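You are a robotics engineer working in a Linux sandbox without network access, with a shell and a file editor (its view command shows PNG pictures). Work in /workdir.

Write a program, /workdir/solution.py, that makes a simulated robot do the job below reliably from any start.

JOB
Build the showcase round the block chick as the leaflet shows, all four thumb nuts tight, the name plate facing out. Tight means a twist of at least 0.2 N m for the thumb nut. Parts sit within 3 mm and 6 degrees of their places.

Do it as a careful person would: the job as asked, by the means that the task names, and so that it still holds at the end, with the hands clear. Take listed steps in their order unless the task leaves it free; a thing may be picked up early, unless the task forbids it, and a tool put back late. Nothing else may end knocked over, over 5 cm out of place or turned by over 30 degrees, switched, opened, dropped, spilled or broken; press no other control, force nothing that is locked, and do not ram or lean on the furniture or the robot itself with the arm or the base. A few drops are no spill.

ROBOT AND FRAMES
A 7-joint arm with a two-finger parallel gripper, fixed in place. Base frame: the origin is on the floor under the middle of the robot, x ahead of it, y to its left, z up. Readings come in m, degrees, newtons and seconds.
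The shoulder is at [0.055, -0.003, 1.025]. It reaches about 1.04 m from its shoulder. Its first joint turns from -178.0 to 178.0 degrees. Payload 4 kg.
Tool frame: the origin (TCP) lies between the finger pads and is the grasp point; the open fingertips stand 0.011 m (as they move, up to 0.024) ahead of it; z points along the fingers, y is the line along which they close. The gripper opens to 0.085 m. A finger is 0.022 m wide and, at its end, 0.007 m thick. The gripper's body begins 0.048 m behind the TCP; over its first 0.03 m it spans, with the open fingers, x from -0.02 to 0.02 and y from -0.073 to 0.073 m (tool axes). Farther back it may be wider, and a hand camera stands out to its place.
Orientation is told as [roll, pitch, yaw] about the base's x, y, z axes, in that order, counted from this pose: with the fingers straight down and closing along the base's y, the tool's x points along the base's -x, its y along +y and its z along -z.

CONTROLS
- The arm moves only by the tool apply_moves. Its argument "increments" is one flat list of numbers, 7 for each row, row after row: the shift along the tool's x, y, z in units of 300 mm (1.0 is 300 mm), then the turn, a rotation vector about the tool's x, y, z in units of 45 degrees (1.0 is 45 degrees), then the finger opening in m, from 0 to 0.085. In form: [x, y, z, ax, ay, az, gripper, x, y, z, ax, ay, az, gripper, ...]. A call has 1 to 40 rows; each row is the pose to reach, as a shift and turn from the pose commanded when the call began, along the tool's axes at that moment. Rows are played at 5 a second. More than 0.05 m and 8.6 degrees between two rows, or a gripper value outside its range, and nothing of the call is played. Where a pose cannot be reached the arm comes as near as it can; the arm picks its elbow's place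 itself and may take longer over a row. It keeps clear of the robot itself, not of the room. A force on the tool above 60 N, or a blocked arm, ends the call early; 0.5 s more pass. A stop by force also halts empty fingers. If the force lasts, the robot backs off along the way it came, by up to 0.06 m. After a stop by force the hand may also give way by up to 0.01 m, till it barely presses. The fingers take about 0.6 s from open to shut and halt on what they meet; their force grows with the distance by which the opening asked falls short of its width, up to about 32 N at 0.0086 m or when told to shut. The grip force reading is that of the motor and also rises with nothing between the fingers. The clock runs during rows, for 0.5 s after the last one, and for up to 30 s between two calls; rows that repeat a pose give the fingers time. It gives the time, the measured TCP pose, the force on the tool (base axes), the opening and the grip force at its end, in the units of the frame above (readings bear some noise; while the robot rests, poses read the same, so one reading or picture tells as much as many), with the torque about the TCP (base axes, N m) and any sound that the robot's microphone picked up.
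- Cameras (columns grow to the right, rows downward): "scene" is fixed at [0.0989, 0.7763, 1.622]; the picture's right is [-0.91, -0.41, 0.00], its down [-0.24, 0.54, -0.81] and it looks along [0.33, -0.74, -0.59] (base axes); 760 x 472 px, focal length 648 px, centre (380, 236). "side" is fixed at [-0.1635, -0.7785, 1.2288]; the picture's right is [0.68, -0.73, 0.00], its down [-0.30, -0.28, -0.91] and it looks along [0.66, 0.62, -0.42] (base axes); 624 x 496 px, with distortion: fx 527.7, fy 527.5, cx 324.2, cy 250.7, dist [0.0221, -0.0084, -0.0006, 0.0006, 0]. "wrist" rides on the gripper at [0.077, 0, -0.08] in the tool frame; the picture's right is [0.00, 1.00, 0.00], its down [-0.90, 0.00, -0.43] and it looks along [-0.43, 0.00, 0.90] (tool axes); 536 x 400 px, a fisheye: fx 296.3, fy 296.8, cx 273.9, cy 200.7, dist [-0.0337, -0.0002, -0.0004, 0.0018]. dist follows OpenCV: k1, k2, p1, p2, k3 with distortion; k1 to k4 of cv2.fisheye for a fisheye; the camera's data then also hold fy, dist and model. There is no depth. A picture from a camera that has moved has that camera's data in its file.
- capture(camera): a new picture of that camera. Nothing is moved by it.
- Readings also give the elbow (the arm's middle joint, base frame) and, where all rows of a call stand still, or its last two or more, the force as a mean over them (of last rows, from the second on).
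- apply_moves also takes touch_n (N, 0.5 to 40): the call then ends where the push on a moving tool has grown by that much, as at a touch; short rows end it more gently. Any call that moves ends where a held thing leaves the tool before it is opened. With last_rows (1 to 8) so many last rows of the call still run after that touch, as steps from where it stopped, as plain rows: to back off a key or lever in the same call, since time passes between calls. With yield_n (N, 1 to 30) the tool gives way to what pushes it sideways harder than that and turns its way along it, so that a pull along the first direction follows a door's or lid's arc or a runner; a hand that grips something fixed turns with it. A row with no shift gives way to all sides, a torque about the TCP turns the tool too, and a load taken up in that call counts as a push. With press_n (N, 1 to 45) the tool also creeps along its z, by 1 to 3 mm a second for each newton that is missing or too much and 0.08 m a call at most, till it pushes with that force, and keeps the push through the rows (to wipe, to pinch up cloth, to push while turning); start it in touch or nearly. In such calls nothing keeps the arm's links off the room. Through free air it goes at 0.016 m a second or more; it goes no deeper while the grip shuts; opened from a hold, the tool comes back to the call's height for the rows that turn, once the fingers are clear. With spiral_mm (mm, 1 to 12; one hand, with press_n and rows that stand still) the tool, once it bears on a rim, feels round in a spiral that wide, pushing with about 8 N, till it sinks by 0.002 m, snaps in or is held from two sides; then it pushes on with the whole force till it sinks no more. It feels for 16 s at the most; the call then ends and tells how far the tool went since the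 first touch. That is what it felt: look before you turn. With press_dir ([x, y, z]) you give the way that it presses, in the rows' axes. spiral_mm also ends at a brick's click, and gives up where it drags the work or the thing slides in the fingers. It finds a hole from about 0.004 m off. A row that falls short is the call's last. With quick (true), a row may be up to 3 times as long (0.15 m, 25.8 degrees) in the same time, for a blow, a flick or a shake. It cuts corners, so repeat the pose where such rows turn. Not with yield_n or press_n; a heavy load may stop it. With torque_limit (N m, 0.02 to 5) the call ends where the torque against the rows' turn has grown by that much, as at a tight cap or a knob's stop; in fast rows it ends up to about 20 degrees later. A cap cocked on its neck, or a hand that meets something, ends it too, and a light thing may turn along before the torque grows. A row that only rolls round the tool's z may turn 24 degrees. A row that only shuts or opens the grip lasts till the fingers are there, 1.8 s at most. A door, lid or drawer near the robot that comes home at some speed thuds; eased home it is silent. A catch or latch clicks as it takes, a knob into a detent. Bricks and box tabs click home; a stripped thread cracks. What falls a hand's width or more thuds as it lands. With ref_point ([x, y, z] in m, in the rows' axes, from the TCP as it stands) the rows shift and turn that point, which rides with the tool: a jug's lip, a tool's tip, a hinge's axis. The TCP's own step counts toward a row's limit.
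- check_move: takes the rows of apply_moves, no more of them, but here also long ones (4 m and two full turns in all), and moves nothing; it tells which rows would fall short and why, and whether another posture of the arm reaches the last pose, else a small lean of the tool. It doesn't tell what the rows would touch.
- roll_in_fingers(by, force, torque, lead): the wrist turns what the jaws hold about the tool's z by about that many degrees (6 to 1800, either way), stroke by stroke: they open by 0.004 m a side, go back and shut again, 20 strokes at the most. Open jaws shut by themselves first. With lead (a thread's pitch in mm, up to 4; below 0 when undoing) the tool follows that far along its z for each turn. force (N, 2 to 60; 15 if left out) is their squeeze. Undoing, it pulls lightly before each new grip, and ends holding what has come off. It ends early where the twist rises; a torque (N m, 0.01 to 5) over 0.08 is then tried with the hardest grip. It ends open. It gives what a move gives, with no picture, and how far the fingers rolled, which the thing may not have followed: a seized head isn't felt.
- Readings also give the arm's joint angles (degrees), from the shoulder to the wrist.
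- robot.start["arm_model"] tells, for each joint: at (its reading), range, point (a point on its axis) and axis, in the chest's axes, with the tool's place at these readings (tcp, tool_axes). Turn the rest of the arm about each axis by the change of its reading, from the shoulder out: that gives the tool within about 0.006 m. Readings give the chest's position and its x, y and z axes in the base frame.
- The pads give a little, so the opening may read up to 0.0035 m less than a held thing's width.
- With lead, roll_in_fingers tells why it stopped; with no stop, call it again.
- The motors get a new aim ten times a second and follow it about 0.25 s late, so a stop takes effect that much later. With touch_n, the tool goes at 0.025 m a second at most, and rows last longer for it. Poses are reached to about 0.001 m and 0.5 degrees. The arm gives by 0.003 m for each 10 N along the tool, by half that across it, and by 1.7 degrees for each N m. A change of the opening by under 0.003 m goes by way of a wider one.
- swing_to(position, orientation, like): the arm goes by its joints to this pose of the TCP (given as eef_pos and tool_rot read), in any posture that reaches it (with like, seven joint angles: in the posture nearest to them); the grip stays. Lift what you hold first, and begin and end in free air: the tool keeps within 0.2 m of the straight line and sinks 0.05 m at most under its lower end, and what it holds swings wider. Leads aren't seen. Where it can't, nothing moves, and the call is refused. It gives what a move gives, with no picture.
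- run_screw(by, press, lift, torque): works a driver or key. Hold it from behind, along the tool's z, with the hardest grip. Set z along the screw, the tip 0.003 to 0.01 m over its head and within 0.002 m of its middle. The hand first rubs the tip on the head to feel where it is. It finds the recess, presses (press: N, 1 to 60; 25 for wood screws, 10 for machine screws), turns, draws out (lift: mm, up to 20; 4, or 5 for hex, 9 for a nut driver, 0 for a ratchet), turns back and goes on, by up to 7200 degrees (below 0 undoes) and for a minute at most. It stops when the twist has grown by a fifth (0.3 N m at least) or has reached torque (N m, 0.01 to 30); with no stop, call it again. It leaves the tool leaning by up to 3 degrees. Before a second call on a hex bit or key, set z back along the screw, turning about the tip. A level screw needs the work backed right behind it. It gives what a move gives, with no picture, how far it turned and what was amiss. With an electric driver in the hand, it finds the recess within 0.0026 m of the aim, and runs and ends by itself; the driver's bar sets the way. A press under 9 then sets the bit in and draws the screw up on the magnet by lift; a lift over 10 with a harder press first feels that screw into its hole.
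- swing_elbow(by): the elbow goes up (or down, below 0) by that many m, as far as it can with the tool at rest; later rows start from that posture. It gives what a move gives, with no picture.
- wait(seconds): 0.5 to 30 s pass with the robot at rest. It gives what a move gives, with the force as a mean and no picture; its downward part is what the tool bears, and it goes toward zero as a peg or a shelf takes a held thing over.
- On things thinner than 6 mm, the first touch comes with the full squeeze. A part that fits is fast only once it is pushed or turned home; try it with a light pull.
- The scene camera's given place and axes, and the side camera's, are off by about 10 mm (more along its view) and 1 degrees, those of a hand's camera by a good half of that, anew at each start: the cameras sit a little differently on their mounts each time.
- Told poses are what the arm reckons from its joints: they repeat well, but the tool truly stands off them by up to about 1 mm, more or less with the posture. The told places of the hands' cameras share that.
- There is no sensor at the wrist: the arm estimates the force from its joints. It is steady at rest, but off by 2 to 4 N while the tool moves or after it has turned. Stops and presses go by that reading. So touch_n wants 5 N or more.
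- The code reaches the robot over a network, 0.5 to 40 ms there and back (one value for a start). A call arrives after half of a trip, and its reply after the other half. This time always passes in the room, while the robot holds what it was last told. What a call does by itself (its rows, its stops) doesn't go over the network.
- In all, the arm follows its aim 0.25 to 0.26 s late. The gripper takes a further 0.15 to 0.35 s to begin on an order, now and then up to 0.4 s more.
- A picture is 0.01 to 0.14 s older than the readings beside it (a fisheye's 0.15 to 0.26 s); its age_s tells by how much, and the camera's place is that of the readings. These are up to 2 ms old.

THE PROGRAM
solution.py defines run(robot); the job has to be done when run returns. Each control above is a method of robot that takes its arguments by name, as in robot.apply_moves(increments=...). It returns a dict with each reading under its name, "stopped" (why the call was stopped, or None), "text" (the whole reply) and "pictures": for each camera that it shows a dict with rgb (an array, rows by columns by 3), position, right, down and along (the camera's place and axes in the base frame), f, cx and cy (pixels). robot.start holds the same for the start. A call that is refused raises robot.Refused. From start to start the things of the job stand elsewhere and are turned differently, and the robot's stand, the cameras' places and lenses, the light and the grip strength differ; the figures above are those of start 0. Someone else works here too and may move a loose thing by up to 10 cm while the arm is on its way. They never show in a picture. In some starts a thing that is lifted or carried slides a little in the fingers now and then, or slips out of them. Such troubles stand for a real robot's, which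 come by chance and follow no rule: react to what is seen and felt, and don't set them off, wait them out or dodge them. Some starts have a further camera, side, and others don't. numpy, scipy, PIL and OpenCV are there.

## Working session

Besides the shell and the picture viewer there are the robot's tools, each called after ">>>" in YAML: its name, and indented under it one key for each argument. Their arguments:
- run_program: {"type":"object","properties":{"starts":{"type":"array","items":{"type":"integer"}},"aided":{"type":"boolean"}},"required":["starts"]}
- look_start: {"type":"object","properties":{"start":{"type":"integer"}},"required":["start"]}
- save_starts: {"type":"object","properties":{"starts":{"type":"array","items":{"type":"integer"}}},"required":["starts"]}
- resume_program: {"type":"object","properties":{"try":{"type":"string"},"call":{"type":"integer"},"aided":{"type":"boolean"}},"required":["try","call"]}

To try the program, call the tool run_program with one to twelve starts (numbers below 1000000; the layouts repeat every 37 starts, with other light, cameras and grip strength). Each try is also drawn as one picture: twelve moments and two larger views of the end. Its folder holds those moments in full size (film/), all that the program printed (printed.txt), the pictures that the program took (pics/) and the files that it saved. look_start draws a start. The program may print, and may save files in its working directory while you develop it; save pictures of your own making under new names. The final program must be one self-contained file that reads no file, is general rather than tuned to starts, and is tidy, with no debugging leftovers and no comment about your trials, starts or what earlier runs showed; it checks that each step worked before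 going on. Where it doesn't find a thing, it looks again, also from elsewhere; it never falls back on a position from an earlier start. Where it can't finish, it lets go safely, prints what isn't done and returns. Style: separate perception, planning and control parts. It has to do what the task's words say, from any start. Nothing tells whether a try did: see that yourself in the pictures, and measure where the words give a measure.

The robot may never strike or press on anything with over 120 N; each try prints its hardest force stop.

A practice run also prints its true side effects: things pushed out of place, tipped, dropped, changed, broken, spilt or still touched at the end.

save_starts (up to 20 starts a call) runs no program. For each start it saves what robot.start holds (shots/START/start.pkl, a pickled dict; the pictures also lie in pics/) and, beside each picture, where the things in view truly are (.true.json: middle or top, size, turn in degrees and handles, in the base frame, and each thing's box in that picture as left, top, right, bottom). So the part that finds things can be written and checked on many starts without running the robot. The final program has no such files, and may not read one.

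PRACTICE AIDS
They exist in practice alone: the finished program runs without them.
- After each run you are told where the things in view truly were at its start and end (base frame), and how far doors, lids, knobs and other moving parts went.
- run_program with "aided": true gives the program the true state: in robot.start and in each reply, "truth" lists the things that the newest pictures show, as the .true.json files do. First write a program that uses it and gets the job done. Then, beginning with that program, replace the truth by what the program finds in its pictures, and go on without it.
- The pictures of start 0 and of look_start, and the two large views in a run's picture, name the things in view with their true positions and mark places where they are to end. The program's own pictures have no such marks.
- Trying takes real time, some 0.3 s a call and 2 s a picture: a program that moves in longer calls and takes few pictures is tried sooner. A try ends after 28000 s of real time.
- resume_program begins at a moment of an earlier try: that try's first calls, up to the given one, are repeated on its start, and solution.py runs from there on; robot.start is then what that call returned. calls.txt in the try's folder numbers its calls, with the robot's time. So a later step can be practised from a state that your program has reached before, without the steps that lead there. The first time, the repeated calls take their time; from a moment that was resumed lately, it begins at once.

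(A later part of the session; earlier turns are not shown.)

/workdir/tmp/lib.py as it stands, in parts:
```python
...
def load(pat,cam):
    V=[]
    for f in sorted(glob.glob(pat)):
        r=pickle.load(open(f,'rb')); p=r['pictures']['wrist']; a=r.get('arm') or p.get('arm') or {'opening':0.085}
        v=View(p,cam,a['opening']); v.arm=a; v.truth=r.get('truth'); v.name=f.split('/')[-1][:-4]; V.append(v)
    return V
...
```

```bash
cd /workdir && cat tmp/x_plate.py; cat tmp/hook.py; cat tmp/p2.py; cat tmp/lib.py
```

```text
# ---- experiment: let the name plate go on the way, like the natural slips, and mount it
import random
SETBACKS, LIMIT = 10, 420
_S = {"due": None}
_play = Arm.play
def _splay(self, poses, **o):
    if _S["due"] and self.part and not o and len(poses) > 8:
        k = _S["due"]; _S["due"] = None; part = self.part
        poses = [p for a, b in zip([self.command, *poses], poses) for p in steps(a, b, 0.049, 8.5)]
        k = min(k, len(poses) - 3)
        rows = [(carry(inverse(self.command), p[:3, 3]), turn_between(self.command, p), 0.0 if j < k - 1 else WIDEST) for j, p in enumerate(poses[:k + 3])]
        before = part.pose; self.let_be(); self.grip = rows[-1][2]; self.send(rows, poses[len(rows) - 1])
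        part.pose = blend(before, self.tool @ self.in_hand, 0.25); _log("DROP", part.shape.name, k, _p(self.tool @ self.in_hand))
        raise Slip("forced")
    return _play(self, poses, **o)
Arm.play = _splay
_rp = read_plate
def read_plate(plate, view):
    a, b = lettering(plate.pose, view), lettering(pivoted(plate.pose, about("y", 180), 0.014 * UP), view)
    r = _rp(plate, view); _log(f"  v{_n[0]} READ {a:.2f} {b:.2f}", r, _NAME[plate.shape]); return r
_wrap(Builder, "tip_over", lambda b, p: globals().update(VERBOSE=True), lambda *a: globals().update(VERBOSE=False))
_wrap(Builder, "search", lambda b, p: globals().update(VERBOSE=False))
def _dbuild(self):
    self.survey(); sc, arm = self.scene, self.arm
    rnd = random.Random(int(abs(sc.base.position[0] * 1e6)))
    part, seat = sc.all(PLATE)[0], LEAFLET[-1][1][0]
    def fetch_and_leave():
        self.fetch(part, seat)
        if _S["due"]: self.aim(part, seat, np.eye(4))
        self.set_down()
    _S["due"] = rnd.randint(6, 14)
    self.persist(part, fetch_and_leave); _log("RESULT stood up")
    if arm.reply["time_s"] < 200: _S["due"] = rnd.randint(6, 12)
    self.fill(seat, part); _log("RESULT in")
    raise _Abort("end")
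Builder.build = _dbuild


# ---- DEV HOOK
import pickle, time, traceback
np.set_printoptions(precision=1, suppress=True, linewidth=200)
_L = open("log.txt", "w"); _B = {}; _n = [0, 0, 0]
_KEY = {"base": BASE, "lid": LID, "turntable": TURNTABLE, "post": POST, "pane": PANE, "bearing": BEARING, "plate": PLATE, "nut": NUT, "chick": CHICK, "nut_down": NUT_UPSIDE_DOWN, "nut_edge": NUT_ON_EDGE, "plate_lying": PLATE_LYING, "plate_down": PLATE_UPSIDE_DOWN}
_NAME = {s: k for k, s in _KEY.items()}
class _Abort(BaseException): pass
def _log(*a):
    b = _B.get("b"); t = b.arm.reply.get("time_s", 0) if b else 0
    print(f"{t:6.1f} c{_n[1]}", *a, file=_L, flush=True)
def _p(m): return "None" if m is None else f"{m[:3,3]*1000} y{yaw_of(m):.1f} t{tilt_of(m):.1f}"
def _true(part):
    T = _B.get("truth") or []
    T = T["things"] if isinstance(T, dict) else T
    C = [t for t in T if any(k in t["name"] and s.name == part.shape.name for k, s in _KEY.items())]
    if not C: return ""
    c = carry(part.pose, [0, {BASE: -0.01, CHICK: 0.004}.get(part.shape, 0), part.shape.height / 2])
    t = min(C, key=lambda t: np.linalg.norm(t["centre"] - c)); r = part.shape.repeat
    if part.shape in NUTS and np.linalg.norm(t["centre"] - c) > 0.03: return ""
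    return f"ERR{(c - t['centre'])*1000}" + (f" dy{(yaw_of(part.pose) - t['yaw'] + r/2) % r - r/2:.1f}" if r else "") + (f" TILT{t['tilt']}" if t["tilt"] else "")
class _Robot:
    def __init__(s, r): s.r = r; s.start = r.start; s.Refused = r.Refused
    def __getattr__(s, k):
        def f(**kw):
            _n[1] += 1
            try: r = getattr(s.r, k)(**kw)
            except s.Refused as e: _log("REFUSED", k, e); raise
            if r.get("truth"): _B["truth"] = r["truth"]
            if k != "capture":
                txt = r["text"]; snd = [l for l in txt.split("\n") if "sound" in l.lower() or "heard" in l.lower()]
                if r["stopped"] or snd or k != "apply_moves" or VERBOSE:
                    _log("   >", k[:5], len(kw.get("increments", [])) // 7, {a[:5]: b for a, b in kw.items() if a in ("by", "touch_n")}, np.array(r["eef_pos"]) * 1000, np.array(r["tool_rot"]), "F", np.array(r["contact_force"]), "Tz", r["wrist_torque"][2], f"o{r['opening']*1000:.1f} g{r['grasp_force']}", "J", np.round(r["joint angles"]).astype(int)[2:], f"e{r['elbow'][2]:.2f}", (r["stopped"] or "").replace("stopped in ", "").replace("the force on the tool changed by as much as was asked", "touch")[:60], snd or "", r.get("fingers rolled", ""))
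                if r.get("time_s", 0) > LIMIT: raise _Abort("time")
            return r
        return f
def _state(b):
    names = {s: k for k, s in _KEY.items()}
    return dict(parts=[(names[m.shape], m.pose, m is not p, m.held) for p in b.scene.parts for m in p.members], tray=b.scene.tray.pose, mount=b.scene.camera.mount, gains=b.scene.camera.gains,
                holders=[([k for k, s in _KEY.items() if HOLDERS.get(s) is p.shape][0], p.pose) for p in b.scene.holders], in_hand=b.arm.in_hand, tool=b.arm.tool, call=_n[1], filled=len(b.done))
def _wrap(cls, name, before=None, after=None):
    old = getattr(cls, name)
    def new(self, *a, **k):
        ctx = before(self, *a, **k) if before else None
        r = old(self, *a, **k)
        if after: after(self, r, ctx, *a, **k)
        return r
    setattr(cls, name, new)
def _look(b, v, ctx):
    import inspect
    who = [f.function for f in inspect.stack(0)[2:5] if f.function not in ("new", "<listcomp>", "<lambda>", "<genexpr>")][0]
    _n[0] += 1
    pic = dict(rgb=v.rgb, position=v.told[:3, 3], right=v.told[:3, 0], down=v.told[:3, 1], along=v.told[:3, 2], f=v.focal[0], fy=v.focal[1], cx=v.centre[0], cy=v.centre[1], dist=v.distortion)
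    pickle.dump(dict(pictures=dict(wrist=pic), arm=dict(opening=v.opening), truth=_B.get("truth"), state=_state(b)), open(f"v{_n[0]:03d}_{who}.pkl", "wb"))
_wrap(Builder, "look", after=_look)
_fit = fit; _last = []
def fit(parts, *a, **k):
    _fit(parts, *a, **k); _last.append(parts[0]); del _last[:-90]
def _q(m): return next((f"q{p.quality:.2f}/{p.edges_seen}" for p in _last if p.pose is m), f"best q{max(p.quality for p in _last):.2f}")
def _pre(self, part, *a): _last.clear(); return getattr(part, "pose", None)
_wrap(Scene, "confirm", _pre, lambda s, r, c, p, v: _log(f"  v{_n[0]} confirm", p.shape.name, r, _q(_last[-1].pose), "d", (_last[-1].position - c[:3, 3]) * 1000, _true(p)))
_wrap(Scene, "sight", _pre, lambda s, r, c, sh, local, v, *a: _log(f"  v{_n[0]} sight", sh.name, _q(r), "NONE" if r is None else (r[:3, 3] - (s.base.pose @ local)[:3, 3]) * 1000, "" if r is None else _true(Part(sh, r))))
_sih = see_in_hand
def see_in_hand(part, view, tool, *a):
    _last.clear(); r = _sih(part, view, tool, *a)
    _log(f"  v{_n[0]} hand", part.shape.name, _q(r), f"n{len(_last)}", "NONE" if r is None else f"tool d{(r[:3, 3] - part.position) @ tool[:3, :3] * 1000} r{turn_between(inverse(tool) @ part.pose, inverse(tool) @ r)} " + _true(part.at(r)))
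    return r
_wrap(Builder, "tighten", after=lambda b, r, c, *a: _log("   tight", r))
def _survey(b, r, ctx):
    _log("mount", b.scene.camera.mount[:3, 3] * 1000, turn_between(np.eye(4), b.scene.camera.mount), "tray", _p(b.scene.tray.pose))
    _B["truth"] = b.robot.start.get("truth")
    for p in b.scene.parts: _log("  survey", p.shape.name, _p(p.pose), f"q{p.quality:.2f}", _true(p))
_wrap(Builder, "survey", after=_survey)
_wrap(Builder, "search", lambda b, p, *a: _log("SEARCH", p.shape.name, _p(p.pose)), lambda b, r, c, p, *a: _log("FOUND", p.fallen, p.shape.name, _p(p.pose), _NAME[p.shape], _true(p)))
_wrap(Builder, "grasp", lambda b, p, g, o, *a: g is None or _log("GRASP", p.shape.name, f"lean {tilt_of(g @ DOWN):.0f} at", g[:3, 3] * 1000, f"open {o*1000:.0f}"), lambda b, r, c, p, *a: _log("   held", f"{b.arm.opening*1000:.1f} g{b.arm.reply['grasp_force']}"))
_wrap(Builder, "sink", after=lambda b, r, c, p, level, *a: _log(f"   sink to {level*1000:.1f}: {r*1000:.1f}"))
_wrap(Builder, "lower", after=lambda b, r, c, p, *a: _log("   lower", r, p.shape.name, "" if not r or not _B["probe"].any() else f"probe in tool {(c[:3, :3] @ np.append(_B['probe'], 0)) @ b.arm.tool[:3, :3]}"), before=lambda b, p, place, *a: place)
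_B["probe"] = np.zeros(2)
class _Probes(list):
    def __iter__(s):
        for p in list.__iter__(s): _B["probe"] = np.array(p); yield p
PROBES = _Probes(PROBES)
_bp = best_pinch
def best_pinch(scene, part, targets, *a):
    r = _bp(scene, part, targets, *a)
    if r is None: _log("PINCH none", *a); return r
    place, b, af, o = r; tool = place @ b
    _log(f"PINCH tip", backed(af, -0.0235)[:3, 3] * 1000, f"lean {tilt_of(af @ DOWN):.0f} askew {np.linalg.norm(turn_between(b, af)):.0f} tilt {tilt_of(tool @ DOWN):.0f} roll {roll_of(tool):.0f} open {o*1000:.0f}")
    return r
for _name in ("pick_up", "regrip"): _wrap(Builder, _name, lambda b, *a, _name=_name: (globals().update(VERBOSE=True), _log(_name.upper())), lambda *a: globals().update(VERBOSE=False))
_sbf = see_between_fingers
def see_between_fingers(part, view, *a):
    _last.clear(); r = _sbf(part, view, *a)
    _log(f"  v{_n[0]} between", _q(r), "d", carry(inverse(part.pose), r[:3, 3]) * 1000, _true(part.at(r))); return r
_wrap(Builder, "relocate", lambda b, p, *a: _log("RELOCATE", p.shape.name))
_wrap(Builder, "tip_over", lambda b, p: _log("TIP OVER", _NAME[p.shape], _p(p.pose)))
_wrap(Builder, "set_down", lambda b, *a: _log("SET DOWN"))
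_wrap(Builder, "hover", after=lambda b, r, c, *a: _log("   hover", _p(r), "tool tilt", round(tilt_of(b.arm.tool @ DOWN)), "J", np.round(b.arm.reply["joint angles"]).astype(int)))
_wrap(Builder, "mount", lambda b, p, s: _log("MOUNT", p.shape.name, f"cpu {time.process_time():.0f} real {time.time() - _B['t0']:.0f}"))
_wrap(Arm, "swing", lambda a, room, goal: _log("SWING", _p(goal), _p(a.tool)))
_wrap(Builder, "__init__", after=lambda b, *a: _B.update(b=b))
for _name in ():
    _wrap(Builder, _name, lambda b, *a: (globals().update(VERBOSE=True), _log("SCREW", _p(b.arm.tool), _p(a[0].pose) if isinstance(a[0], Part) else _p(a[1])))[0], lambda *a: globals().update(VERBOSE=False))
_print = print
def print(*a, **k):
    if "file" not in k:
        _log("PRINT", *a); _n[2] += "trying again" in str(a)
        if _n[2] > SETBACKS: raise _Abort("setbacks")
    _print(*a, **k)
_run = run
def run(robot):
    _B["t0"] = time.time()
    try: _run(_Robot(robot))
    except _Abort as e: _log("ABORT", e); _print("ABORT", e)
    except Exception: _log(traceback.format_exc()); raise
    _log("END real", round(time.time() - _B["t0"]))
VERBOSE, LIMIT, SETBACKS = False, 1900, 12
exec(open('tmp/lib.py').read())
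import re
d=sys.argv[1]; m=re.findall(r'v(\d+) confirm name plate',open('runs/'+d+'/log.txt').read())
v=run_views(d,f'v{int(m[-1]):03d}*')[0]; sc=scene_of(v); p=sc.all(PLATE)[0]; home=p.pose
print(read_plate(p,v))
for sh in (PLATE_LYING,PLATE_UPSIDE_DOWN):
  for yaw in (0,90,200):
    p.shape,p.pose=sh,sc.tray.pose@upright((0.2,0.03,0),yaw); room=Room(sc,sc.without(p)); t=time.time()
    turn,place=turning_places(room,p); g=best_grasp(room,p,[(place,0)],0)
    print(yaw,turn is not None,carry(inverse(sc.tray.pose),place[:3,3])*1000,turning_cost(room,sh,place),'grasp',round(g[0],2),'%.1fs'%(time.time()-t))
T=quarter_turn(PLATE_LYING)
for k in (0,-1): print(carry(T[k],hand_corners(0.072,0.072)[0])[:,2].min()*1000)
print(quarter_turn(NUT_ON_EDGE)[0][:3,3]*1000)
import glob,json,pickle,time,sys
exec(''.join(open(f).read() for f in sorted(glob.glob('/workdir/src/*.py'))))
np.set_printoptions(precision=2,suppress=True,linewidth=170)
def truth(s): return json.load(open(glob.glob(f'/workdir/shots/{s%37}/pics/*scene*.true.json')[0]))['things']
def start(s): return pickle.load(open(f'/workdir/shots/{s%37}/start.pkl','rb'))
def load(pat,cam):
    V=[]
    for f in sorted(glob.glob(pat)):
        r=pickle.load(open(f,'rb')); p=r['pictures']['wrist']; a=r.get('arm') or p.get('arm') or {'opening':0.085}
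        v=View(p,cam,a['opening']); v.arm=a; v.truth=r.get('truth'); v.name=f.split('/')[-1][:-4]; V.append(v)
    return V
def draw(v,parts,others=(),sc=2,half=None):
    im=cv2.resize(np.clip(v.image[...,:3]*(0.6+0.4*v.free[...,None]),0,255).astype(np.uint8)[:,:,::-1],None,fx=sc,fy=sc,interpolation=cv2.INTER_CUBIC); A=[]
    for part in parts:
        P,_,o=measure_edges(v,part,[*parts,*others],2)
        if not len(P): continue
        uv=(v.project(P)+0.5)*sc-0.5; A.append(uv)
        for p,e in zip(uv,o): cv2.circle(im,(int(p[0]*16),int(p[1]*16)),14,(0,255,0) if abs(e)<1 else (255,0,255),-1,cv2.LINE_AA,4)
    if half:
        c=np.vstack(A).mean(0) if A else np.array([half,half]); im=cv2.getRectSubPix(im,(2*half,2*half),(float(c[0]),float(c[1])))
    return im
def mosaic(ims,cols,f='/workdir/tmp/m.png'):
    ims=list(ims)
    while len(ims)%cols: ims.append(ims[0]*0)
    cv2.imwrite(f,np.vstack([np.hstack(ims[i:i+cols]) for i in range(0,len(ims),cols)]))
def mountstr(c): return str(np.r_[c.mount[:3,3]*1000,Rotation.from_matrix(c.mount[:3,:3]).as_rotvec(degrees=True)])
def persp(v,c,half,n=260,parts=()):
    pos=v.frame[:3,3]; d=c-pos; D=np.linalg.norm(d); d/=D; r=np.cross(d,[0,0,1.]); r/=np.linalg.norm(r); dn=np.cross(d,r)
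    g=np.linspace(-half,half,n); X,Y=np.meshgrid(g,g); P=c+X[...,None]*r+Y[...,None]*dn
    im=np.clip(sample(v.image,v.project(P),cv2.INTER_CUBIC)[...,:3],0,255).astype(np.uint8)[:,:,::-1].copy()
    for part in parts:
        Q,_,o=measure_edges(v,part,parts,2); Q=Q-pos; Q=Q*(D/(Q@d))[:,None]
        for x,y,e in zip(Q@r,Q@dn,o): cv2.circle(im,(int((x/half+1)/2*(n-1)*16),int((y/half+1)/2*(n-1)*16)),16,(0,255,0) if abs(e)<1 else (255,0,255),-1,cv2.LINE_AA,4)
    cv2.putText(im,'az%d el%d d%d'%(np.degrees(np.arctan2(-d[1],-d[0])),np.degrees(np.arcsin(-d[2])),D*1000),(4,14),0,0.5,(255,0,255),1); return im
def zoom(V,c,half,k=6,parts=(),n=260):
    c=np.array(c,float); L=sorted((np.linalg.norm(c-v.frame[:3,3]),i) for i,v in enumerate(V) if sample(v.free,v.project(c[None]))[0]>0.5)
    ims=[persp(V[i],c,half,n,parts) for _,i in L[:k]]
    return ims+[np.zeros((n,n,3),np.uint8)]*(k-len(ims))
NAMES=dict(base=BASE,lid=LID,turntable=TURNTABLE,post=POST,pane=PANE,bearing=BEARING,plate=PLATE,nut=NUT,chick=CHICK,nut_down=NUT_UPSIDE_DOWN,nut_edge=NUT_ON_EDGE,plate_lying=PLATE_LYING,plate_down=PLATE_UPSIDE_DOWN)
def trueparts(T):
    out=[]
    for t in T:
        for n,sh in NAMES.items():
            if n in t['name']: p=Part(sh,upright([*t['centre'][:2],t['centre'][2]-sh.height/2],t['yaw'])@pose([0,{'base':0.01,'chick':-0.004}.get(n,0),0])); p.t=t; out.append(p)
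    return out
def calibrated(s,pat=None):
    cam=Camera(); V=load(pat or f'/workdir/runs/008_start{s}/v*.pkl',cam); cam.balance(V); parts=trueparts(truth(s))
    big=[p for p in parts if p.shape in(BASE,LID,TURNTABLE)]; fit(big,V,reaches=(12,9,6,4,3,2,2),calibrate=True,errors=(1e-3,1e-3,1e-5,1e-3,1e-3,1))
    return cam,V,parts

def tune(make,par,cases,rounds=3,errors=FLAT):
    """cases: (part, views, others); Gauss-Newton on the dimensions by finite differences of a robust score"""
    def score(par):
        sh=make(**par); t=[]
        for p,V,O in cases:
            q=Part(sh,p.pose.copy()); fit([q],V,O,errors=errors,reaches=(2.5,2.5))
            t+=[np.exp(-0.5*(np.nan_to_num(measure_edges(v,q,O,2.5)[2],nan=9)/0.6)**2) for v in V]
        return np.concatenate(t).mean()
    best=score(par); print('start',round(best,3))
    for d in (2,1,0.5,0.25)[-rounds:]:
        for k in par:
            for sg in (1,-1):
                while True:
                    t=dict(par); t[k]+=sg*d; s=score(t)
                    if s>best+1e-4: best,par=s,t
                    else: break
    print(round(best,3),par); return par
def near(V,p,k=8):
    return sorted([v for v in V if sample(v.free,v.project(p.position[None]))[0]>0.5],key=lambda v:np.linalg.norm(v.frame[:3,3]-p.position))[:k]
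def run_views(d,pat='v*'):
    cam=Camera(); V=[]
    for f in sorted(glob.glob(f'/workdir/runs/{d}/{pat}.pkl')):
        r=pickle.load(open(f,'rb')); st=r['state']; v=View(r['pictures']['wrist'],cam,r['arm']['opening']); v.state=st; v.truth=r['truth']; v.name=f.split('/')[-1][:-4]; V.append(v)
    last=pickle.load(open(sorted(glob.glob(f'/workdir/runs/{d}/v*.pkl'))[-1],'rb'))['state']; cam.mount=last['mount']; cam.gains=last['gains']
    for v in V: v.develop()
    return V
def scene_of(v):
    st=v.state; sc=Scene(st['tray']); sc.camera=v.camera; sc.calibrated=True
    for n,p,pl,h in sorted(st['parts'],key=lambda r:r[2]):
        if pl: sc.base.riders.append((NAMES[n],inverse(sc.base.pose)@p)) if sc.all(BASE) else 0
        else: sc.parts.append(Part(NAMES[n],p,held=h))
    sc.holders=[Part(HOLDERS[NAMES[n]],p) for n,p in st['holders']]; return sc
def terr(part,T):
    T=T['things'] if isinstance(T,dict) else T
    C=[t for t in T if any(k in t['name'] and s is part.shape for k,s in NAMES.items())]
    if not C: return np.full(3,np.nan),0
    c=carry(part.pose,[0,{BASE:-0.01,CHICK:0.004}.get(part.shape,0),part.shape.height/2]); t=min(C,key=lambda t:np.linalg.norm(t['centre']-c))
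    return (c-t['centre'])*1000,t['tilt']
```

```bash
cd /workdir && for s in 0 5 14 33 108 210 9; do echo "=== $s"; grep -E "DROP|FOUND|TIP OVER|RELOCATE|READ|RESULT" runs/031_start$s/log.txt | awk '{k=$3 $4 $5 $6 $7 $8; if (k!=p) print; p=k}' | tail -9 | cut -c1-150; done; python3 - <<'E'
import cv2,glob,numpy as np
ims=[]
for s in (0,5,14,33,108,210,9,66):
    f=sorted(glob.glob(f'/workdir/runs/031_start{s}/v*.pkl'))
    import pickle
    fs=[x for x in f if 'view_from' in x]
    r=pickle.load(open(fs[-3],'rb')); im=r['pictures']['wrist']['rgb'][:,:,::-1].copy(); cv2.putText(im,str(s),(10,30),0,1,(255,0,255),2); ims.append(im)
cv2.imwrite('/workdir/tmp/m.png',np.vstack([np.hstack(ims[:4]),np.hstack(ims[4:])]))
E
```

```text
=== 0
 138.0 c85 FOUND False name plate [ 555.1 -338.4  749. ] y13.6 t0.0 plate_lying ERR[ 1.1  0.6 -0. ] dy90.6 TILT90
 138.0 c85 TIP OVER plate_lying [ 555.1 -338.4  749. ] y13.6 t0.0
 138.0 c85 RELOCATE name plate
 146.0 c91 FOUND False name plate [ 554.6 -337.8  749. ] y13.4 t0.0 plate_lying ERR[ 0.6  1.2 -0. ] dy90.4 TILT90
 146.0 c91 TIP OVER plate_lying [ 554.6 -337.8  749. ] y13.4 t0.0
 146.0 c91 RELOCATE name plate
 154.6 c97 FOUND False name plate [ 554.5 -338.3  749. ] y13.3 t0.0 plate_lying ERR[ 0.5  0.7 -0. ] dy90.3 TILT90
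 154.6 c97 TIP OVER plate_lying [ 554.5 -338.3  749. ] y13.3 t0.0
 154.6 c97 RELOCATE name plate
=== 5
 140.9 c88 FOUND False name plate [608.  370.5 749.1] y-24.2 t0.0 plate_lying ERR[ 1.  -1.5 -1.9] dy-89.2 TILT89
 140.9 c88 TIP OVER plate_lying [608.  370.5 749.1] y-24.2 t0.0
 140.9 c88 RELOCATE name plate
 149.6 c94 FOUND False name plate [607.1 371.2 749.1] y155.8 t0.0 plate_lying ERR[ 0.1 -0.8 -1.9] dy90.8 TILT89
 149.6 c94 TIP OVER plate_lying [607.1 371.2 749.1] y155.8 t0.0
 149.6 c94 RELOCATE name plate
 158.2 c100 FOUND False name plate [607.1 371.8 749.1] y-23.8 t0.0 plate_lying ERR[ 0.1 -0.2 -1.9] dy-88.8 TILT89
 158.2 c100 TIP OVER plate_lying [607.1 371.8 749.1] y-23.8 t0.0
 158.2 c100 RELOCATE name plate
=== 14
 343.0 c207 FOUND False name plate [438.6 257.5 748.4] y0.3 t0.0 plate_lying ERR[-1.4 -0.5 -0.6] dy90.3 TILT90
 343.0 c207 TIP OVER plate_lying [438.6 257.5 748.4] y0.3 t0.0
 343.0 c207 RELOCATE name plate
 369.5 c223 FOUND False name plate [437.9 257.3 748.4] y0.2 t0.0 plate_lying ERR[-1.1  0.3 -0.6] dy90.2 TILT90
 369.5 c223 TIP OVER plate_lying [437.9 257.3 748.4] y0.2 t0.0
 369.5 c223 RELOCATE name plate
 395.9 c239 FOUND False name plate [438.  257.4 748.4] y-0.1 t0.0 plate_lying ERR[-2.  -0.6 -0.6] dy89.9 TILT90
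 395.9 c239 TIP OVER plate_lying [438.  257.4 748.4] y-0.1 t0.0
 395.9 c239 RELOCATE name plate
=== 33
  44.0 c22   v11 READ 0.22 0.08 True plate
  53.7 c28 DROP name plate 14 [560.7 419.5 898.7] y22.3 t0.3
  69.2 c40 FOUND False name plate [575.2 414.7 749.9] y7.8 t0.0 plate ERR[-0.8 -0.3  0.9] dy-1.2
  95.9 c52 FOUND False name plate [576.7 414.1 749.9] y8.8 t0.0 plate ERR[ 0.7 -0.9  0.9] dy-0.2
 108.9 c58 FOUND False name plate [575.8 413.7 749.9] y9.3 t0.0 plate ERR[-0.2 -1.3  0.9] dy0.3
 125.9 c70 FOUND False name plate [576.6 413.6 749.9] y9.6 t0.0 plate ERR[ 0.6 -1.4  0.9] dy0.6
 142.2 c76 FOUND False name plate [576.8 414.2 749.9] y9.5 t0.0 plate ERR[ 0.8 -0.8  0.9] dy0.5
 151.1 c82 FOUND False name plate [576.5 413.1 749.9] y9.5 t0.0 plate ERR[ 0.5 -1.9  0.9] dy0.5
 158.9 c88 FOUND False name plate [576.8 413.8 749.9] y9.7 t0.0 plate ERR[ 0.8 -1.2  0.9] dy0.7
=== 108
  49.2 c22   v11 READ 0.17 0.11 True plate
  58.5 c28 DROP name plate 9 [ 474.2 -113.1  898.5] y-90.3 t0.3
  64.1 c34 FOUND False name plate [ 537.  -185.7  749.8] y-90.0 t0.0 plate ERR[ 0.   1.3 -8.2] dy-1.0 TILT16
  73.1 c40 FOUND False name plate [ 535.1 -184.4  749.8] y-87.7 t0.0 plate ERR[-1.9  2.6 -8.2] dy1.3 TILT16
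  82.4 c46 FOUND False name plate [ 535.6 -186.2  749.8] y-87.1 t0.0 plate ERR[-1.4  0.8 -8.2] dy1.9 TILT16
  90.4 c52 FOUND False name plate [ 535.2 -184.1  749.8] y-87.8 t0.0 plate ERR[-1.8  2.9 -8.2] dy1.2 TILT16
  98.3 c58 FOUND False name plate [ 535.5 -186.6  749.8] y-87.6 t0.0 plate ERR[-1.5  0.4 -8.2] dy1.4 TILT16
 106.7 c64 FOUND False name plate [ 535.2 -184.8  749.8] y-88.0 t0.0 plate ERR[-1.8  2.2 -8.2] dy1.0 TILT16
=== 210
 145.1 c86 FOUND False name plate [665.4 171.2 750.7] y169.1 t0.0 plate_lying ERR[-0.6 -1.8  1.7] dy91.1 TILT90
 145.1 c86 TIP OVER plate_lying [665.4 171.2 750.7] y169.1 t0.0
 145.1 c86 RELOCATE name plate
 153.7 c92 FOUND False name plate [665.5 171.6 750.7] y168.4 t0.0 plate_lying ERR[-0.5 -1.4  1.7] dy90.4 TILT90
 153.7 c92 TIP OVER plate_lying [665.5 171.6 750.7] y168.4 t0.0
 153.7 c92 RELOCATE name plate
 162.5 c98 FOUND False name plate [666.7 172.3 755.8] y168.1 t10.2 plate_lying ERR[ 0.4 -0.7  6.8] dy90.1 TILT90
 162.5 c98 TIP OVER plate_lying [666.7 172.3 755.8] y168.1 t10.2
 162.5 c98 RELOCATE name plate
=== 9
  50.6 c22   v11 READ 0.22 0.07 True plate
  60.8 c28 DROP name plate 14 [483.  320.1 815.4] y-45.2 t0.1
  76.1 c40 FOUND False name plate [500.5 145.3 753.4] y44.5 t8.6 plate_lying ERR[   5.7 -171.5  -21.6] dy68.5 TILT90
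  76.1 c40 TIP OVER plate_lying [500.5 145.3 753.4] y44.5 t8.6
  76.1 c40 RELOCATE name plate
 104.1 c52 FOUND False name plate [843.8 407.9 741.4] y39.9 t0.0 plate ERR[348.8  90.9 -21.6] dy63.9 TILT90
```

View /workdir/tmp/m.png

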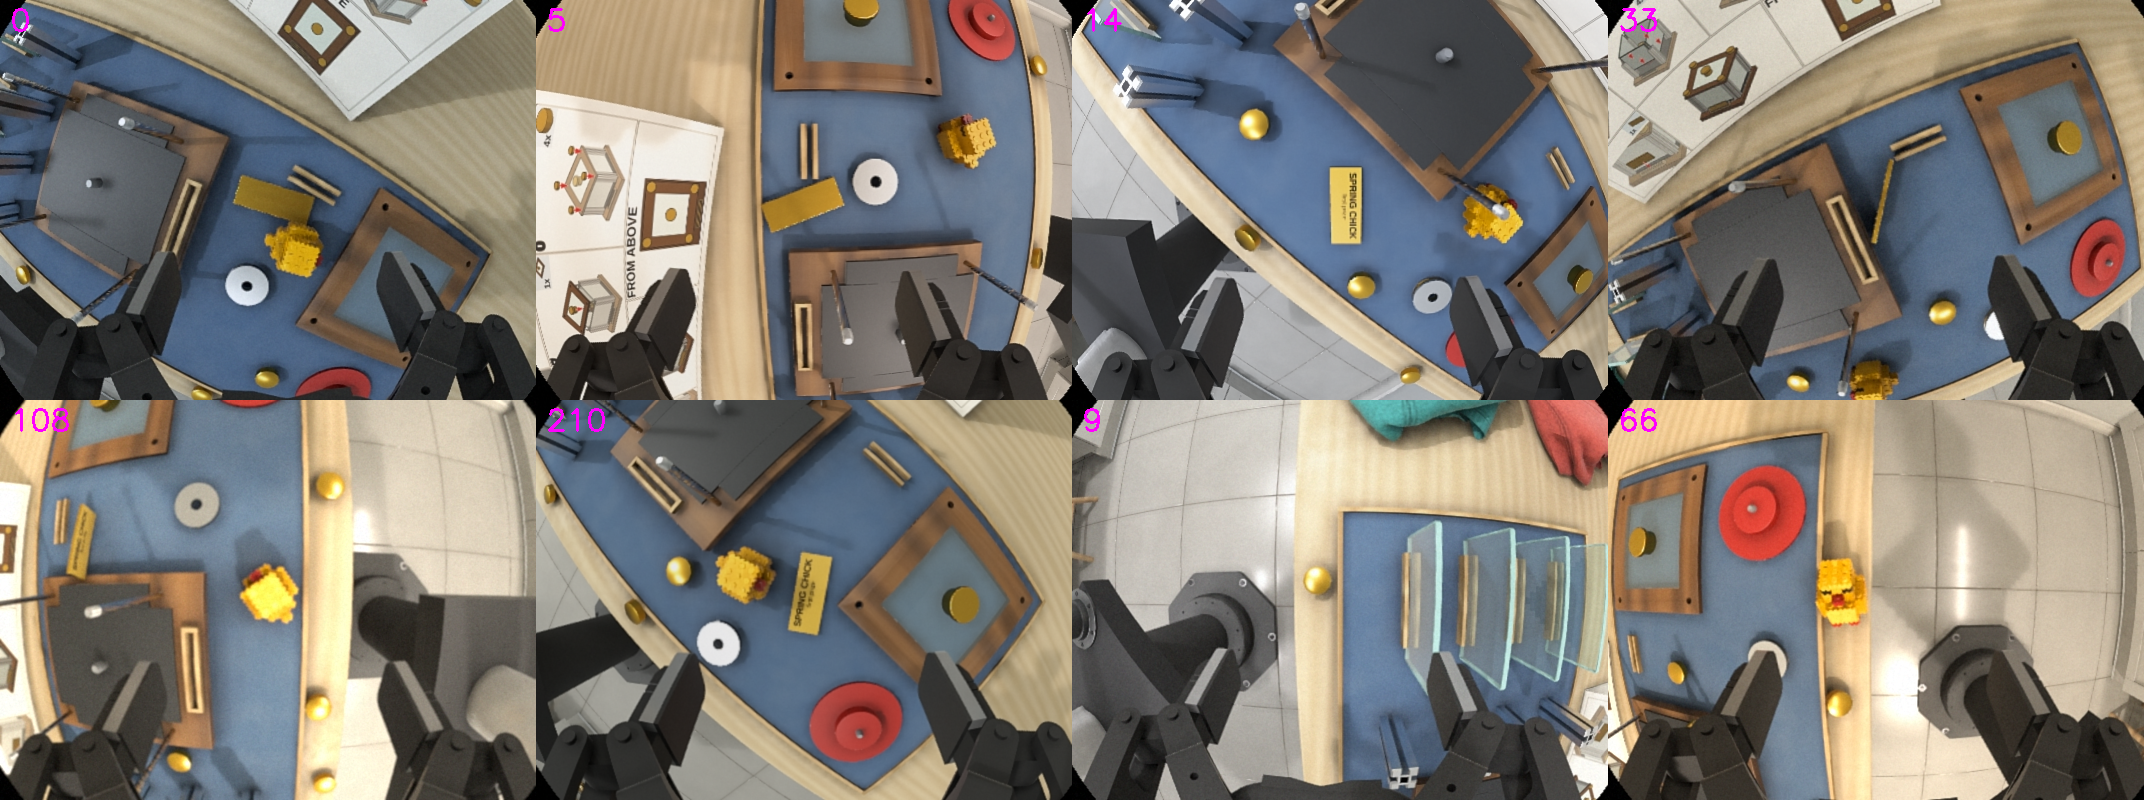

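```bash
cd /workdir && cat src/10_geometry.py src/20_models.py
```

```text
"""Builds the showcase round the block chick.

Sections: geometry, models of the parts and the hand, perception, planning, control, and the job.
Poses are 4 x 4 matrices in the base frame, in metres; angles are in degrees.
"""
from contextlib import suppress
from functools import lru_cache
from itertools import chain, islice

import cv2
import numpy as np
from scipy.ndimage import gaussian_filter
from scipy.spatial import cKDTree
from scipy.spatial.transform import Rotation

MM = 0.001
UP = np.array([0.0, 0.0, 1.0])
RANDOM = np.random.default_rng(0)


# ======================================================================== geometry

def pose(position=(0, 0, 0), axes=np.eye(3)):
    result = np.eye(4)
    result[:3, :3], result[:3, 3] = axes, position
    return result


def about(axis, angle):
    """The turn about the x, y or z axis, as a pose."""
    first, second = {"x": (1, 2), "y": (2, 0), "z": (0, 1)}[axis]
    cos, sin, result = np.cos(np.radians(angle)), np.sin(np.radians(angle)), np.eye(4)
    result[[first, first, second, second], [first, second, first, second]] = cos, -sin, sin, cos
    return result


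def inverse(frame):
    return pose(-frame[:3, :3].T @ frame[:3, 3], frame[:3, :3].T)


def carry(frame, points):
    return np.asarray(points, float) @ frame[:3, :3].T + frame[:3, 3]


def shifted(frame, by):
    return pose(frame[:3, 3] + by, frame[:3, :3])


def raised(frame, by):
    return shifted(frame, by * UP)


def backed(frame, by):
    return shifted(frame, -by * frame[:3, 2])


def yaw_of(frame):
    """The turn about the vertical, taken from the y axis, which a lean about that axis leaves alone."""
    return np.degrees(np.arctan2(-frame[0, 1], frame[1, 1]))


def tilt_of(frame):
    return np.degrees(np.arccos(np.clip(frame[2, 2], -1, 1)))


def upright(position, yaw=0.0):
    return pose(position) @ about("z", yaw)


def distance(first, second):
    return np.linalg.norm(first[:3, 3] - second[:3, 3])


def turn_between(first, second):
    """The rotation vector that takes the first pose to the second, in the axes of the first."""
    return Rotation.from_matrix(first[:3, :3].T @ second[:3, :3]).as_rotvec(degrees=True)


def blend(first, second, share):
    turn = Rotation.from_rotvec(share * turn_between(first, second), degrees=True).as_matrix()
    return pose(first[:3, 3] + share * (second[:3, 3] - first[:3, 3]), first[:3, :3] @ turn)


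def pivoted(frame, turn, point):
    """The pose, turned in its own axes about a point of its own frame."""
    return frame @ pose(point) @ turn @ pose(-np.asarray(point))


def wrap(angle):
    return (angle + 180) % 360 - 180


def ramp(value, zero, one):
    return np.clip((value - zero) / (one - zero), 0, 1)


# ======================================================================== models
# Figures are in mm. A part's frame has its origin in the middle of its underside; its front is -y.
# A solid is a row (x0, x1, y0, y1, z0, z1, round). An edge sample is a row of its point, the normals
# of its two faces, the colour mix that falls across it, and whether it also shows from above as a crease.

BRIGHT = np.array([0.33, 0.33, 0.33, 0.0])  # weights of red, green, blue and yellowness
WARM = np.array([0.7, 0.0, -0.7, 0.0])
RED = np.array([0.8, -0.4, -0.4, 0.0])
GOLD = np.array([0.0, 0.0, 0.0, 1.0])
MINT = np.array([-0.3, 0.6, 0.2, 0.0])
GREEN = np.array([-0.6, 1.0, -0.3, 0.0])
ANY = np.zeros(4)

ROD_PLACES = [(68, 68), (-68, 68), (-68, -68), (68, -68)]
ROD_TOP = 134
SLOT_Y = -96


def box(x0, x1, y0, y1, z0, z1):
    return [x0, x1, y0, y1, z0, z1, 0]


def slab(half_x, half_y, z0, z1, y=0):
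    return box(-half_x, half_x, y - half_y, y + half_y, z0, z1)


def disc(radius, z0, z1, x=0, y=0):
    return [x - radius, x + radius, y - radius, y + radius, z0, z1, 1]


def samples(points, first, second, mix, crease=False):
    columns = np.broadcast_arrays(np.asarray(points, float) * MM, first, second)
    return np.hstack([*columns, np.tile([*mix, crease], (len(points), 1))])


def circle(radius, x=0, y=0, count=32):
    """An outline, as points and outward normals."""
    angles = np.arange(count) * 2 * np.pi / count
    normals = np.stack([np.cos(angles), np.sin(angles)], 1)
    return normals * radius + (x, y), normals


def polygon(corners, step):
    points, normals = [], []
    for start, end in zip(np.array(corners, float), np.roll(corners, -1, 0)):
        length = np.linalg.norm(end - start)
        count = max(1, int(length / step))
        points += [start + (end - start) * (k + 1) / (count + 1) for k in range(count)]
        normals += [np.array([end[1] - start[1], start[0] - end[0]]) / length] * count
    return np.array(points), np.array(normals)


def rectangle(solid, step):
    x0, x1, y0, y1 = solid[:4]
    return polygon([(x0, y0), (x1, y0), (x1, y1), (x0, y1)], step)


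def sides(xs, ys, axis):
    """Two opposite sides of a rectangle, which face along the axis."""
    points = np.array([(x, y) for x in xs for y in ys])
    return points, np.sign(points) * axis


def fourfold(corners, step):
    turns = ([[1, 0], [0, 1]], [[0, 1], [-1, 0]], [[-1, 0], [0, -1]], [[0, -1], [1, 0]])
    return polygon(np.vstack([np.array(corners) @ turn for turn in turns]), step)


def edge(outline, height, mix, face=1, crease=False, hole=False):
    """The samples of an outline at a height, as the edge of a face that looks up (1) or down (-1)."""
    points, normals = (np.pad(values, ((0, 0), (0, 1))) for values in outline)
    return samples(points + height * UP, face * UP, -normals if hole else normals, mix, crease)


def prism(outline, bottom, top, mix, hole=False):
    return np.vstack([edge(outline, top, mix, hole=hole), edge(outline, bottom, mix, face=-1, hole=hole)])


def uprights(solid, step, mix, crease=False):
    heights = np.arange(solid[4] + step / 2, solid[5], step)
    return np.vstack([samples([(x, y, z) for z in heights], [sx, 0, 0], [0, sy, 0], mix, crease)
                      for x, sx in zip(solid[0:2], (-1, 1)) for y, sy in zip(solid[2:4], (-1, 1))])


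def ribs(radius, heights, mix):
    """The samples of the upright edges of a twelve-sided prism."""
    normals = np.pad(circle(1, count=24)[1], ((0, 0), (0, 1)))
    return np.vstack([samples(radius * normals[::2] + z * UP, np.roll(normals, 1, 0)[::2], normals[1::2], mix) for z in heights])


def block(solid, step, mix):
    return np.vstack([prism(rectangle(solid, step), solid[4], solid[5], mix), uprights(solid, step, mix)])


def tipped(edges, height):
    """Edge samples whose z axis is laid along x, at a height."""
    edges[:, :9] = carry(about("y", 90), edges[:, :9].reshape(-1, 3, 3)).reshape(-1, 9)
    edges[:, 2] += height * MM
    return edges


def skin(solid, step=4):
    """Points on the top and the sides of a solid."""
    x0, x1, y0, y1, z0, z1, is_round = solid
    axes = [np.linspace(a, b, 2 + int((b - a) / step)) for a, b in ((x0, x1), (y0, y1), (z0, z1))]
    points = np.stack(np.meshgrid(*axes), -1).reshape(-1, 3)
    points = points[np.isin(points[:, 0], (x0, x1)) | np.isin(points[:, 1], (y0, y1)) | (points[:, 2] == z1)]
    if is_round:
        middle = np.array([x0 + x1, y0 + y1]) / 2
        offset = points[:, :2] - middle
        points[:, :2] = middle + offset * (np.abs(offset).max(1) / (np.hypot(*offset.T) + 1e-9))[:, None]
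    return points * MM


def corners_of(boxes):
    return np.stack([boxes[:, (x, y, z)] for x in (0, 1) for y in (2, 3) for z in (4, 5)], 1)


def inside(solids, points):
    """Which of the points lie in one of the solids."""
    offset = (2 * points[:, None] - solids[:, 0:6:2] - solids[:, 1:6:2]) / (solids[:, 1:6:2] - solids[:, 0:6:2])
    return np.any((abs(offset).max(2) < 1) & (solids[:, 6] * np.hypot(offset[..., 0], offset[..., 1]) < 1), 1)


def covers(solid, point, margin=0.0):
    """Whether a point lies in the solid's outline, as seen from above."""
    offset = (2 * point[:2] - solid[0:4:2] - solid[1:4:2]) / (solid[1:4:2] - solid[0:4:2] + 2 * margin)
    return np.linalg.norm(offset, 2 if solid[6] else np.inf) < 1


def within(half_x, half_y, y=0):
    return lambda u, v: (abs(u) < half_x) & (abs(v - y) < half_y)


def border(inner_x, inner_y, width):
    return lambda u, v: within(inner_x + width, inner_y + width)(u, v) & ~within(inner_x, inner_y)(u, v)


def annulus(inner, outer):
    return lambda u, v: (np.hypot(u, v) >= inner) & (np.hypot(u, v) < outer)


class Shape:
    """What a thing is like: its solids, its edges, and the pattern of colours by which it is found.

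    pattern: rows (colour, height, weight, region). repeat: the turn after which it looks the same (0 if round).
    held_edges: those that show in the hand, if they differ. agreement: the least share of its edges that a true find has.
    fallen_edges: those that show however it lies. patches: its colour then, and how many pixels wide that is at most.
    marks: a colour and the points of its surface that have it; they tell its front from its other sides.
    """

    def __init__(self, name, solids, edges=(), pattern=(), repeat=360, held_edges=(), fallen_edges=(), agreement=0.55,
                 patches=None, marks=None, one_colour=False, clear=False):
        self.name, self.pattern, self.repeat, self.agreement = name, pattern, repeat, agreement
        self.patches, self.marks, self.one_colour, self.clear = patches, marks, one_colour, clear
        self.solids = np.array(solids, float) * ([MM] * 6 + [1])
        self.edges = np.vstack([np.zeros((0, 14)), *edges])
        self.held_edges, self.fallen_edges = (np.vstack(edges) if edges else self.edges for edges in (held_edges, fallen_edges))
        self.skin = np.vstack([skin(solid) for solid in solids])
        self.corners = corners_of(self.solids).reshape(-1, 3)
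        self.height = self.solids[:, 5].max()
        self.radius = np.hypot(self.skin[:, 0], self.skin[:, 1]).max()


TRAY_HALF = (390, 156)
MAT_OVER_TABLE = 9
TRAY = Shape(
    "tray",
    [slab(394, 2, -9, 7, y) for y in (-158, 158)] + [box(x - 2, x + 2, -160, 160, -9, 7) for x in (-392, 392)],
    [prism(rectangle(slab(*TRAY_HALF, 0, 0), 14), 0, 6, WARM, hole=True)],
    [("blue", 0, 1, border(360, 126, 28)), ("blue", 0, -1, border(394, 160, 28))], repeat=180, agreement=0.4)

SLOT_SOLID = slab(40.5, 7.7, 18, 26, SLOT_Y)
SLOT = Shape(
    "slot", [SLOT_SOLID],
    [edge(rectangle(SLOT_SOLID, 7), 26, BRIGHT, crease=True),
     edge(rectangle(slab(37, 3.2, 0, 0, SLOT_Y), 7), 26, BRIGHT, crease=True, hole=True)])

BASE = Shape(
    "base",
    [box(-88, 88, -108, 88, 0, 18), slab(79, 56.6, 18, 21), slab(56.6, 79, 18, 21), SLOT_SOLID, disc(4, 21, 41)]
    + [disc(2.5, 18, ROD_TOP, x, y) for x, y in ROD_PLACES],
    [prism(rectangle(box(-88, 88, -108, 88, 0, 0), 8), 0, 18, WARM),
     prism(fourfold([(56.6, -79), (56.6, -56.6), (79, -56.6)], 7), 18, 21, -WARM), SLOT.edges]
    + [edge(circle(2.5, x, y, 12), ROD_TOP, BRIGHT) for x, y in ROD_PLACES],
    [("dark", 20, 0.6, lambda u, v: within(76, 76)(u, v) & (np.hypot(u, v) > 50) & (np.minimum(abs(u), abs(v)) < 55)),
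     ("brown", 20, 0.4, lambda u, v: within(86, 12, -94)(u, v) & (abs(u) > 44)),
     ("dark", 20, -0.5, border(82, 82, 16))])

BEARING = Shape(
    "bearing", [disc(21, 0, 10)],
    [edge(circle(21, count=48), 10, BRIGHT, crease=True), edge(circle(5.1, count=16), 10, BRIGHT, crease=True, hole=True)],
    [("white", 10, 1, annulus(7, 19)), ("white", 10, -1, annulus(24, 30)), ("blue", 0, 0.3, annulus(24, 30))], repeat=0)

TURNTABLE = Shape(
    "turntable", [disc(48, 0, 6), disc(22.6, 6, 18), disc(3, 18, 27)],
    [prism(circle(48, count=72), 0, 6, RED), edge(circle(3, count=12), 27, -RED)],
    [("red", 5, 1, annulus(24, 46)), ("red", 5, -1, annulus(52, 62))], repeat=0)

CHICK_YELLOW = [slab(12.8, 12.8, 30, 54), slab(12.4, 20.6, 5, 30), slab(20.4, 12.5, 5, 30), slab(4.5, 4.5, 14, 29, 24)]
CHICK_BEAK = slab(4, 4, 34, 43, -16)
CHICK = Shape(
    "chick", CHICK_YELLOW + [CHICK_BEAK, box(-12, 12, -20, 4, 0, 5)],
    [block(solid, 3, GOLD) for solid in CHICK_YELLOW] + [block(CHICK_BEAK, 2, RED)],
    [("gold", 20, 0.5, within(16, 16)), ("gold", 50, 0.5, within(11, 11)), ("gold", 20, -0.3, annulus(36, 44)),
     ("red", 38, 0.3, within(4, 4, -16))], agreement=0.5, one_colour=True,
    marks=("red", [(0, -16.5, 43.5), (0, -20.5, 38.5), (4.5, -17, 38.5), (-4.5, -17, 38.5),
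                   (12.5, -8, 2), (-12.5, -8, 2), (0, -8, -0.5)]))

ROD_TIP = Shape("rod tip", [disc(2.5, -10, 0)], [edge(circle(2.5, count=32), 0, BRIGHT)], repeat=0)

POST_TOP = [edge(fourfold([(3.7, -10.2), (10.2, -10.2), (10.2, -3.7), (5.8, -3.7), (5.8, 3.7)], 2), 100, BRIGHT, crease=True),
            edge(rectangle(slab(3.2, 3.2, 0, 0), 2.5), 100, BRIGHT, crease=True, hole=True)]
POST_RAILS = [np.vstack(rows) for rows in zip(sides((-9, -6, 6, 9), (-11, 11), (0, 1)), sides((-11, 11), (-9, -6, 6, 9), (1, 0)))]
POST = Shape(
    "post", [slab(11, 11, 0, 100)], POST_TOP,
    [("white", 100, 1, lambda u, v: within(11, 11)(u, v) & (np.minimum(abs(u), abs(v)) > 3)),
     ("white", 100, -1, border(14, 14, 6)), ("blue", 0, 0.4, border(14, 14, 6))], repeat=90,
    held_edges=[*POST_TOP, uprights(slab(11, 11, 0, 60), 6, ANY),
                edge(fourfold([(4, -11), (11, -11), (11, -4)], 1.4), 0, ANY, face=-1)],
    fallen_edges=[uprights(slab(11, 11, 0, 100), 9, ANY, crease=True),
                  *(edge(POST_RAILS, height, ANY, face, crease=True) for height, face in ((0, -1), (100, 1)))],
    patches=("white", 45))

PANE_SIDES = sides(np.linspace(-57, 57, 16), (-2.2, 2.2), (0, 1))
PANE_ENDS = sides((-61.5, 61.5), np.linspace(-0.6, 0.6, 10), (1, 0))
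PANE = Shape(
    "pane", [slab(61.5, 2, 0, 95)], [edge(PANE_SIDES, 95, MINT, crease=True), prism(PANE_ENDS, 0, 95, MINT)],
    [("mint", 95, 1, within(60, 2.1)), ("mint", 95, -1, border(63, 5, 5)), ("blue", 0, 0.4, border(63, 10, 15))],
    repeat=180, agreement=0.5, clear=True,
    held_edges=[prism(PANE_SIDES, 0, 95, ANY), edge(PANE_ENDS, 95, ANY, crease=True), edge(PANE_ENDS, 0, MINT, face=-1),
                uprights(slab(61.5, 2.2, 0, 80), 10, MINT)],
    fallen_edges=[*(prism(PANE_SIDES, z, z + 1, GREEN) for z in (-0.5, 94.5)),
                  *(uprights(box(x, x + 1, -2.2, 2.2, 0, 95), 8, GREEN) for x in (-62, 61))],
    patches=("green", 11))
PANE_RIM = Shape("rim", [slab(64, 4.5, z - 3, z + 3) for z in (0, 95)] + [box(x - 3, x + 3, -4.5, 4.5, 0, 95) for x in (-61, 61)])

LID = Shape(
    "lid", [slab(82, 82, 0, 8.5), disc(13.5, 8.5, 24), disc(16, 24, 32)],
    [prism(rectangle(slab(82, 82, 0, 0), 8), 0, 8.5, WARM), edge(rectangle(slab(54, 54, 0, 0), 8), 8.5, WARM, crease=True, hole=True),
     edge(circle(16), 32, GOLD)],
    [("brown", 8, 1, border(57, 57, 23)), ("brown", 8, -0.5, border(38, 38, 13)), ("brown", 8, -0.5, border(85, 85, 10))],
    repeat=90)

NUT_PATTERN = [("gold", 4, 1, annulus(0, 11)), ("gold", 4, -1, annulus(19, 24))]
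NUT = Shape(
    "nut", [disc(13.2, 4, 11.5), disc(7.5, 0, 4), disc(9.5, 11.5, 14)],
    [edge(circle(13.8, count=56), 11.5, GOLD), edge(circle(12, count=24), 0, GOLD, face=-1)],
    NUT_PATTERN, repeat=0, agreement=0.45,
    held_edges=[edge(circle(14.4, count=56), 11.5, GOLD), edge(circle(13.3, count=56), 4.5, ANY, face=-1)])
NUT_UPSIDE_DOWN = Shape(
    "nut", [disc(13.2, 0, 10), disc(6.5, 10, 14)],
    [prism(circle(13.6, count=48), 1, 9.5, GOLD), edge(circle(2.5, count=16), 14, BRIGHT, crease=True, hole=True)],
    NUT_PATTERN, repeat=0, agreement=0.45)
NUT_ON_EDGE = Shape(  # its top faces +x
    "nut", [slab(4, half, 13.2 - rise, 13.2 + rise) for half, rise in ((3.5, 13.2), (9.3, 9.3), (13.2, 3.5))]
    + [box(-8, -4, -6, 6, 7, 19)],
    [tipped(edges, 14) for edges in (prism(circle(12.2, count=48), -4.75, 5, GOLD), edge(circle(6.5), -8.25, GOLD, face=-1),
                                     ribs(12.4, (-3, -1, 1, 3), GOLD))],
    NUT_PATTERN, agreement=0.45, one_colour=True)
NUTS = (NUT, NUT_UPSIDE_DOWN, NUT_ON_EDGE)

PLATE_EDGES = [edge(rectangle(slab(36, 2.3, 0, 0), 3), 27.5, GOLD), uprights(slab(36, 2.3, 8, 28), 2, GOLD)]
PLATE = Shape(
    "name plate", [slab(36, 2, 0, 28)], PLATE_EDGES,
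    [("gold", 25, 1, within(35, 2.1)), ("gold", 25, -1, lambda u, v: within(42, 17)(u, v) & (abs(v) > 11))], repeat=180,
    held_edges=[*PLATE_EDGES, edge(rectangle(slab(34, 2.3, 0, 0), 3), 0, GOLD, face=-1)])
PLATE_UPSIDE_DOWN = Shape(  # its lettering faces +x
    "name plate", [slab(2, 36, 0, 28)],
    [edge(rectangle(slab(2.3, 36, 0, 0), 3), 27.5, GOLD), uprights(slab(2.3, 36, 8, 28), 2, GOLD)])
PLATE_LYING = Shape(  # its top faces +x
    "name plate", [slab(14, 36, 0, 4)], [prism(rectangle(slab(14, 36, 0, 0), 3), 0, 4, GOLD)],
    [("gold", 4, 1, within(12, 34)), ("gold", 4, -1, border(18, 40, 6))])
PLATES = (PLATE, PLATE_UPSIDE_DOWN, PLATE_LYING)
FACE_UP = pose((-14 * MM, 0, 2 * MM)) @ about("y", 90) @ about("z", -90)  # the plate's own frame, as it lies

HOLDERS = {POST: Shape("stud", [disc(3, 0, 16)]), PANE: Shape("rack", [slab(43, 6.5, 0, 15)], clear=True),
           PLATE: Shape("rack", [slab(26, 6, 0, 6)], clear=True)}

WIDEST = 0.085
FINGER_HALF_WIDTH = 0.011
CAMERA_PLACE = np.array([0.077, 0.0, -0.08])
CAMERA_AXIS = np.array([-0.43, 0.0, 0.903])


def tip_lead(opening):
    """How far the fingertips stand ahead of the TCP."""
    return np.interp(opening, [0, 0.027, 0.042, 0.06, 0.085], [0.024, 0.0234, 0.0218, 0.0185, 0.011])


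@lru_cache
def hand_boxes(opening, shut_to):
    """The hand's half on the side of +y as it shuts, in the tool frame; the first four boxes are the finger."""
    inner, pad, tip, root = shut_to / 2 / MM, opening / 2 / MM, tip_lead(shut_to) / MM, tip_lead(opening) / MM
    return np.array([
        (-11, 11, inner, pad + 8, root - 18, tip), (-11, 11, inner, pad + 13, root - 38, tip - 18),
        (-14, 14, inner + 2, pad + 31, root - 58, tip - 38), (-20, 20, inner + 2, max(pad + 31, 64), -98, min(tip - 56, -40)),
        (-20, 20, 0, 45, -330, -48), (-38, 38, 0, 42, -330, -98), (-54, 0, 0, 24, -330, -80), (60, 104, 0, 22, -330, -78),
        (0, 60, 0, 22, -330, -98), (-42, 92, 0, 46, -330, -133)]) * MM


@lru_cache
def hand_corners(opening, shut_to):
    corners = corners_of(hand_boxes(opening, shut_to))
    return np.hstack([corners, corners * (1, -1, 1)])
```

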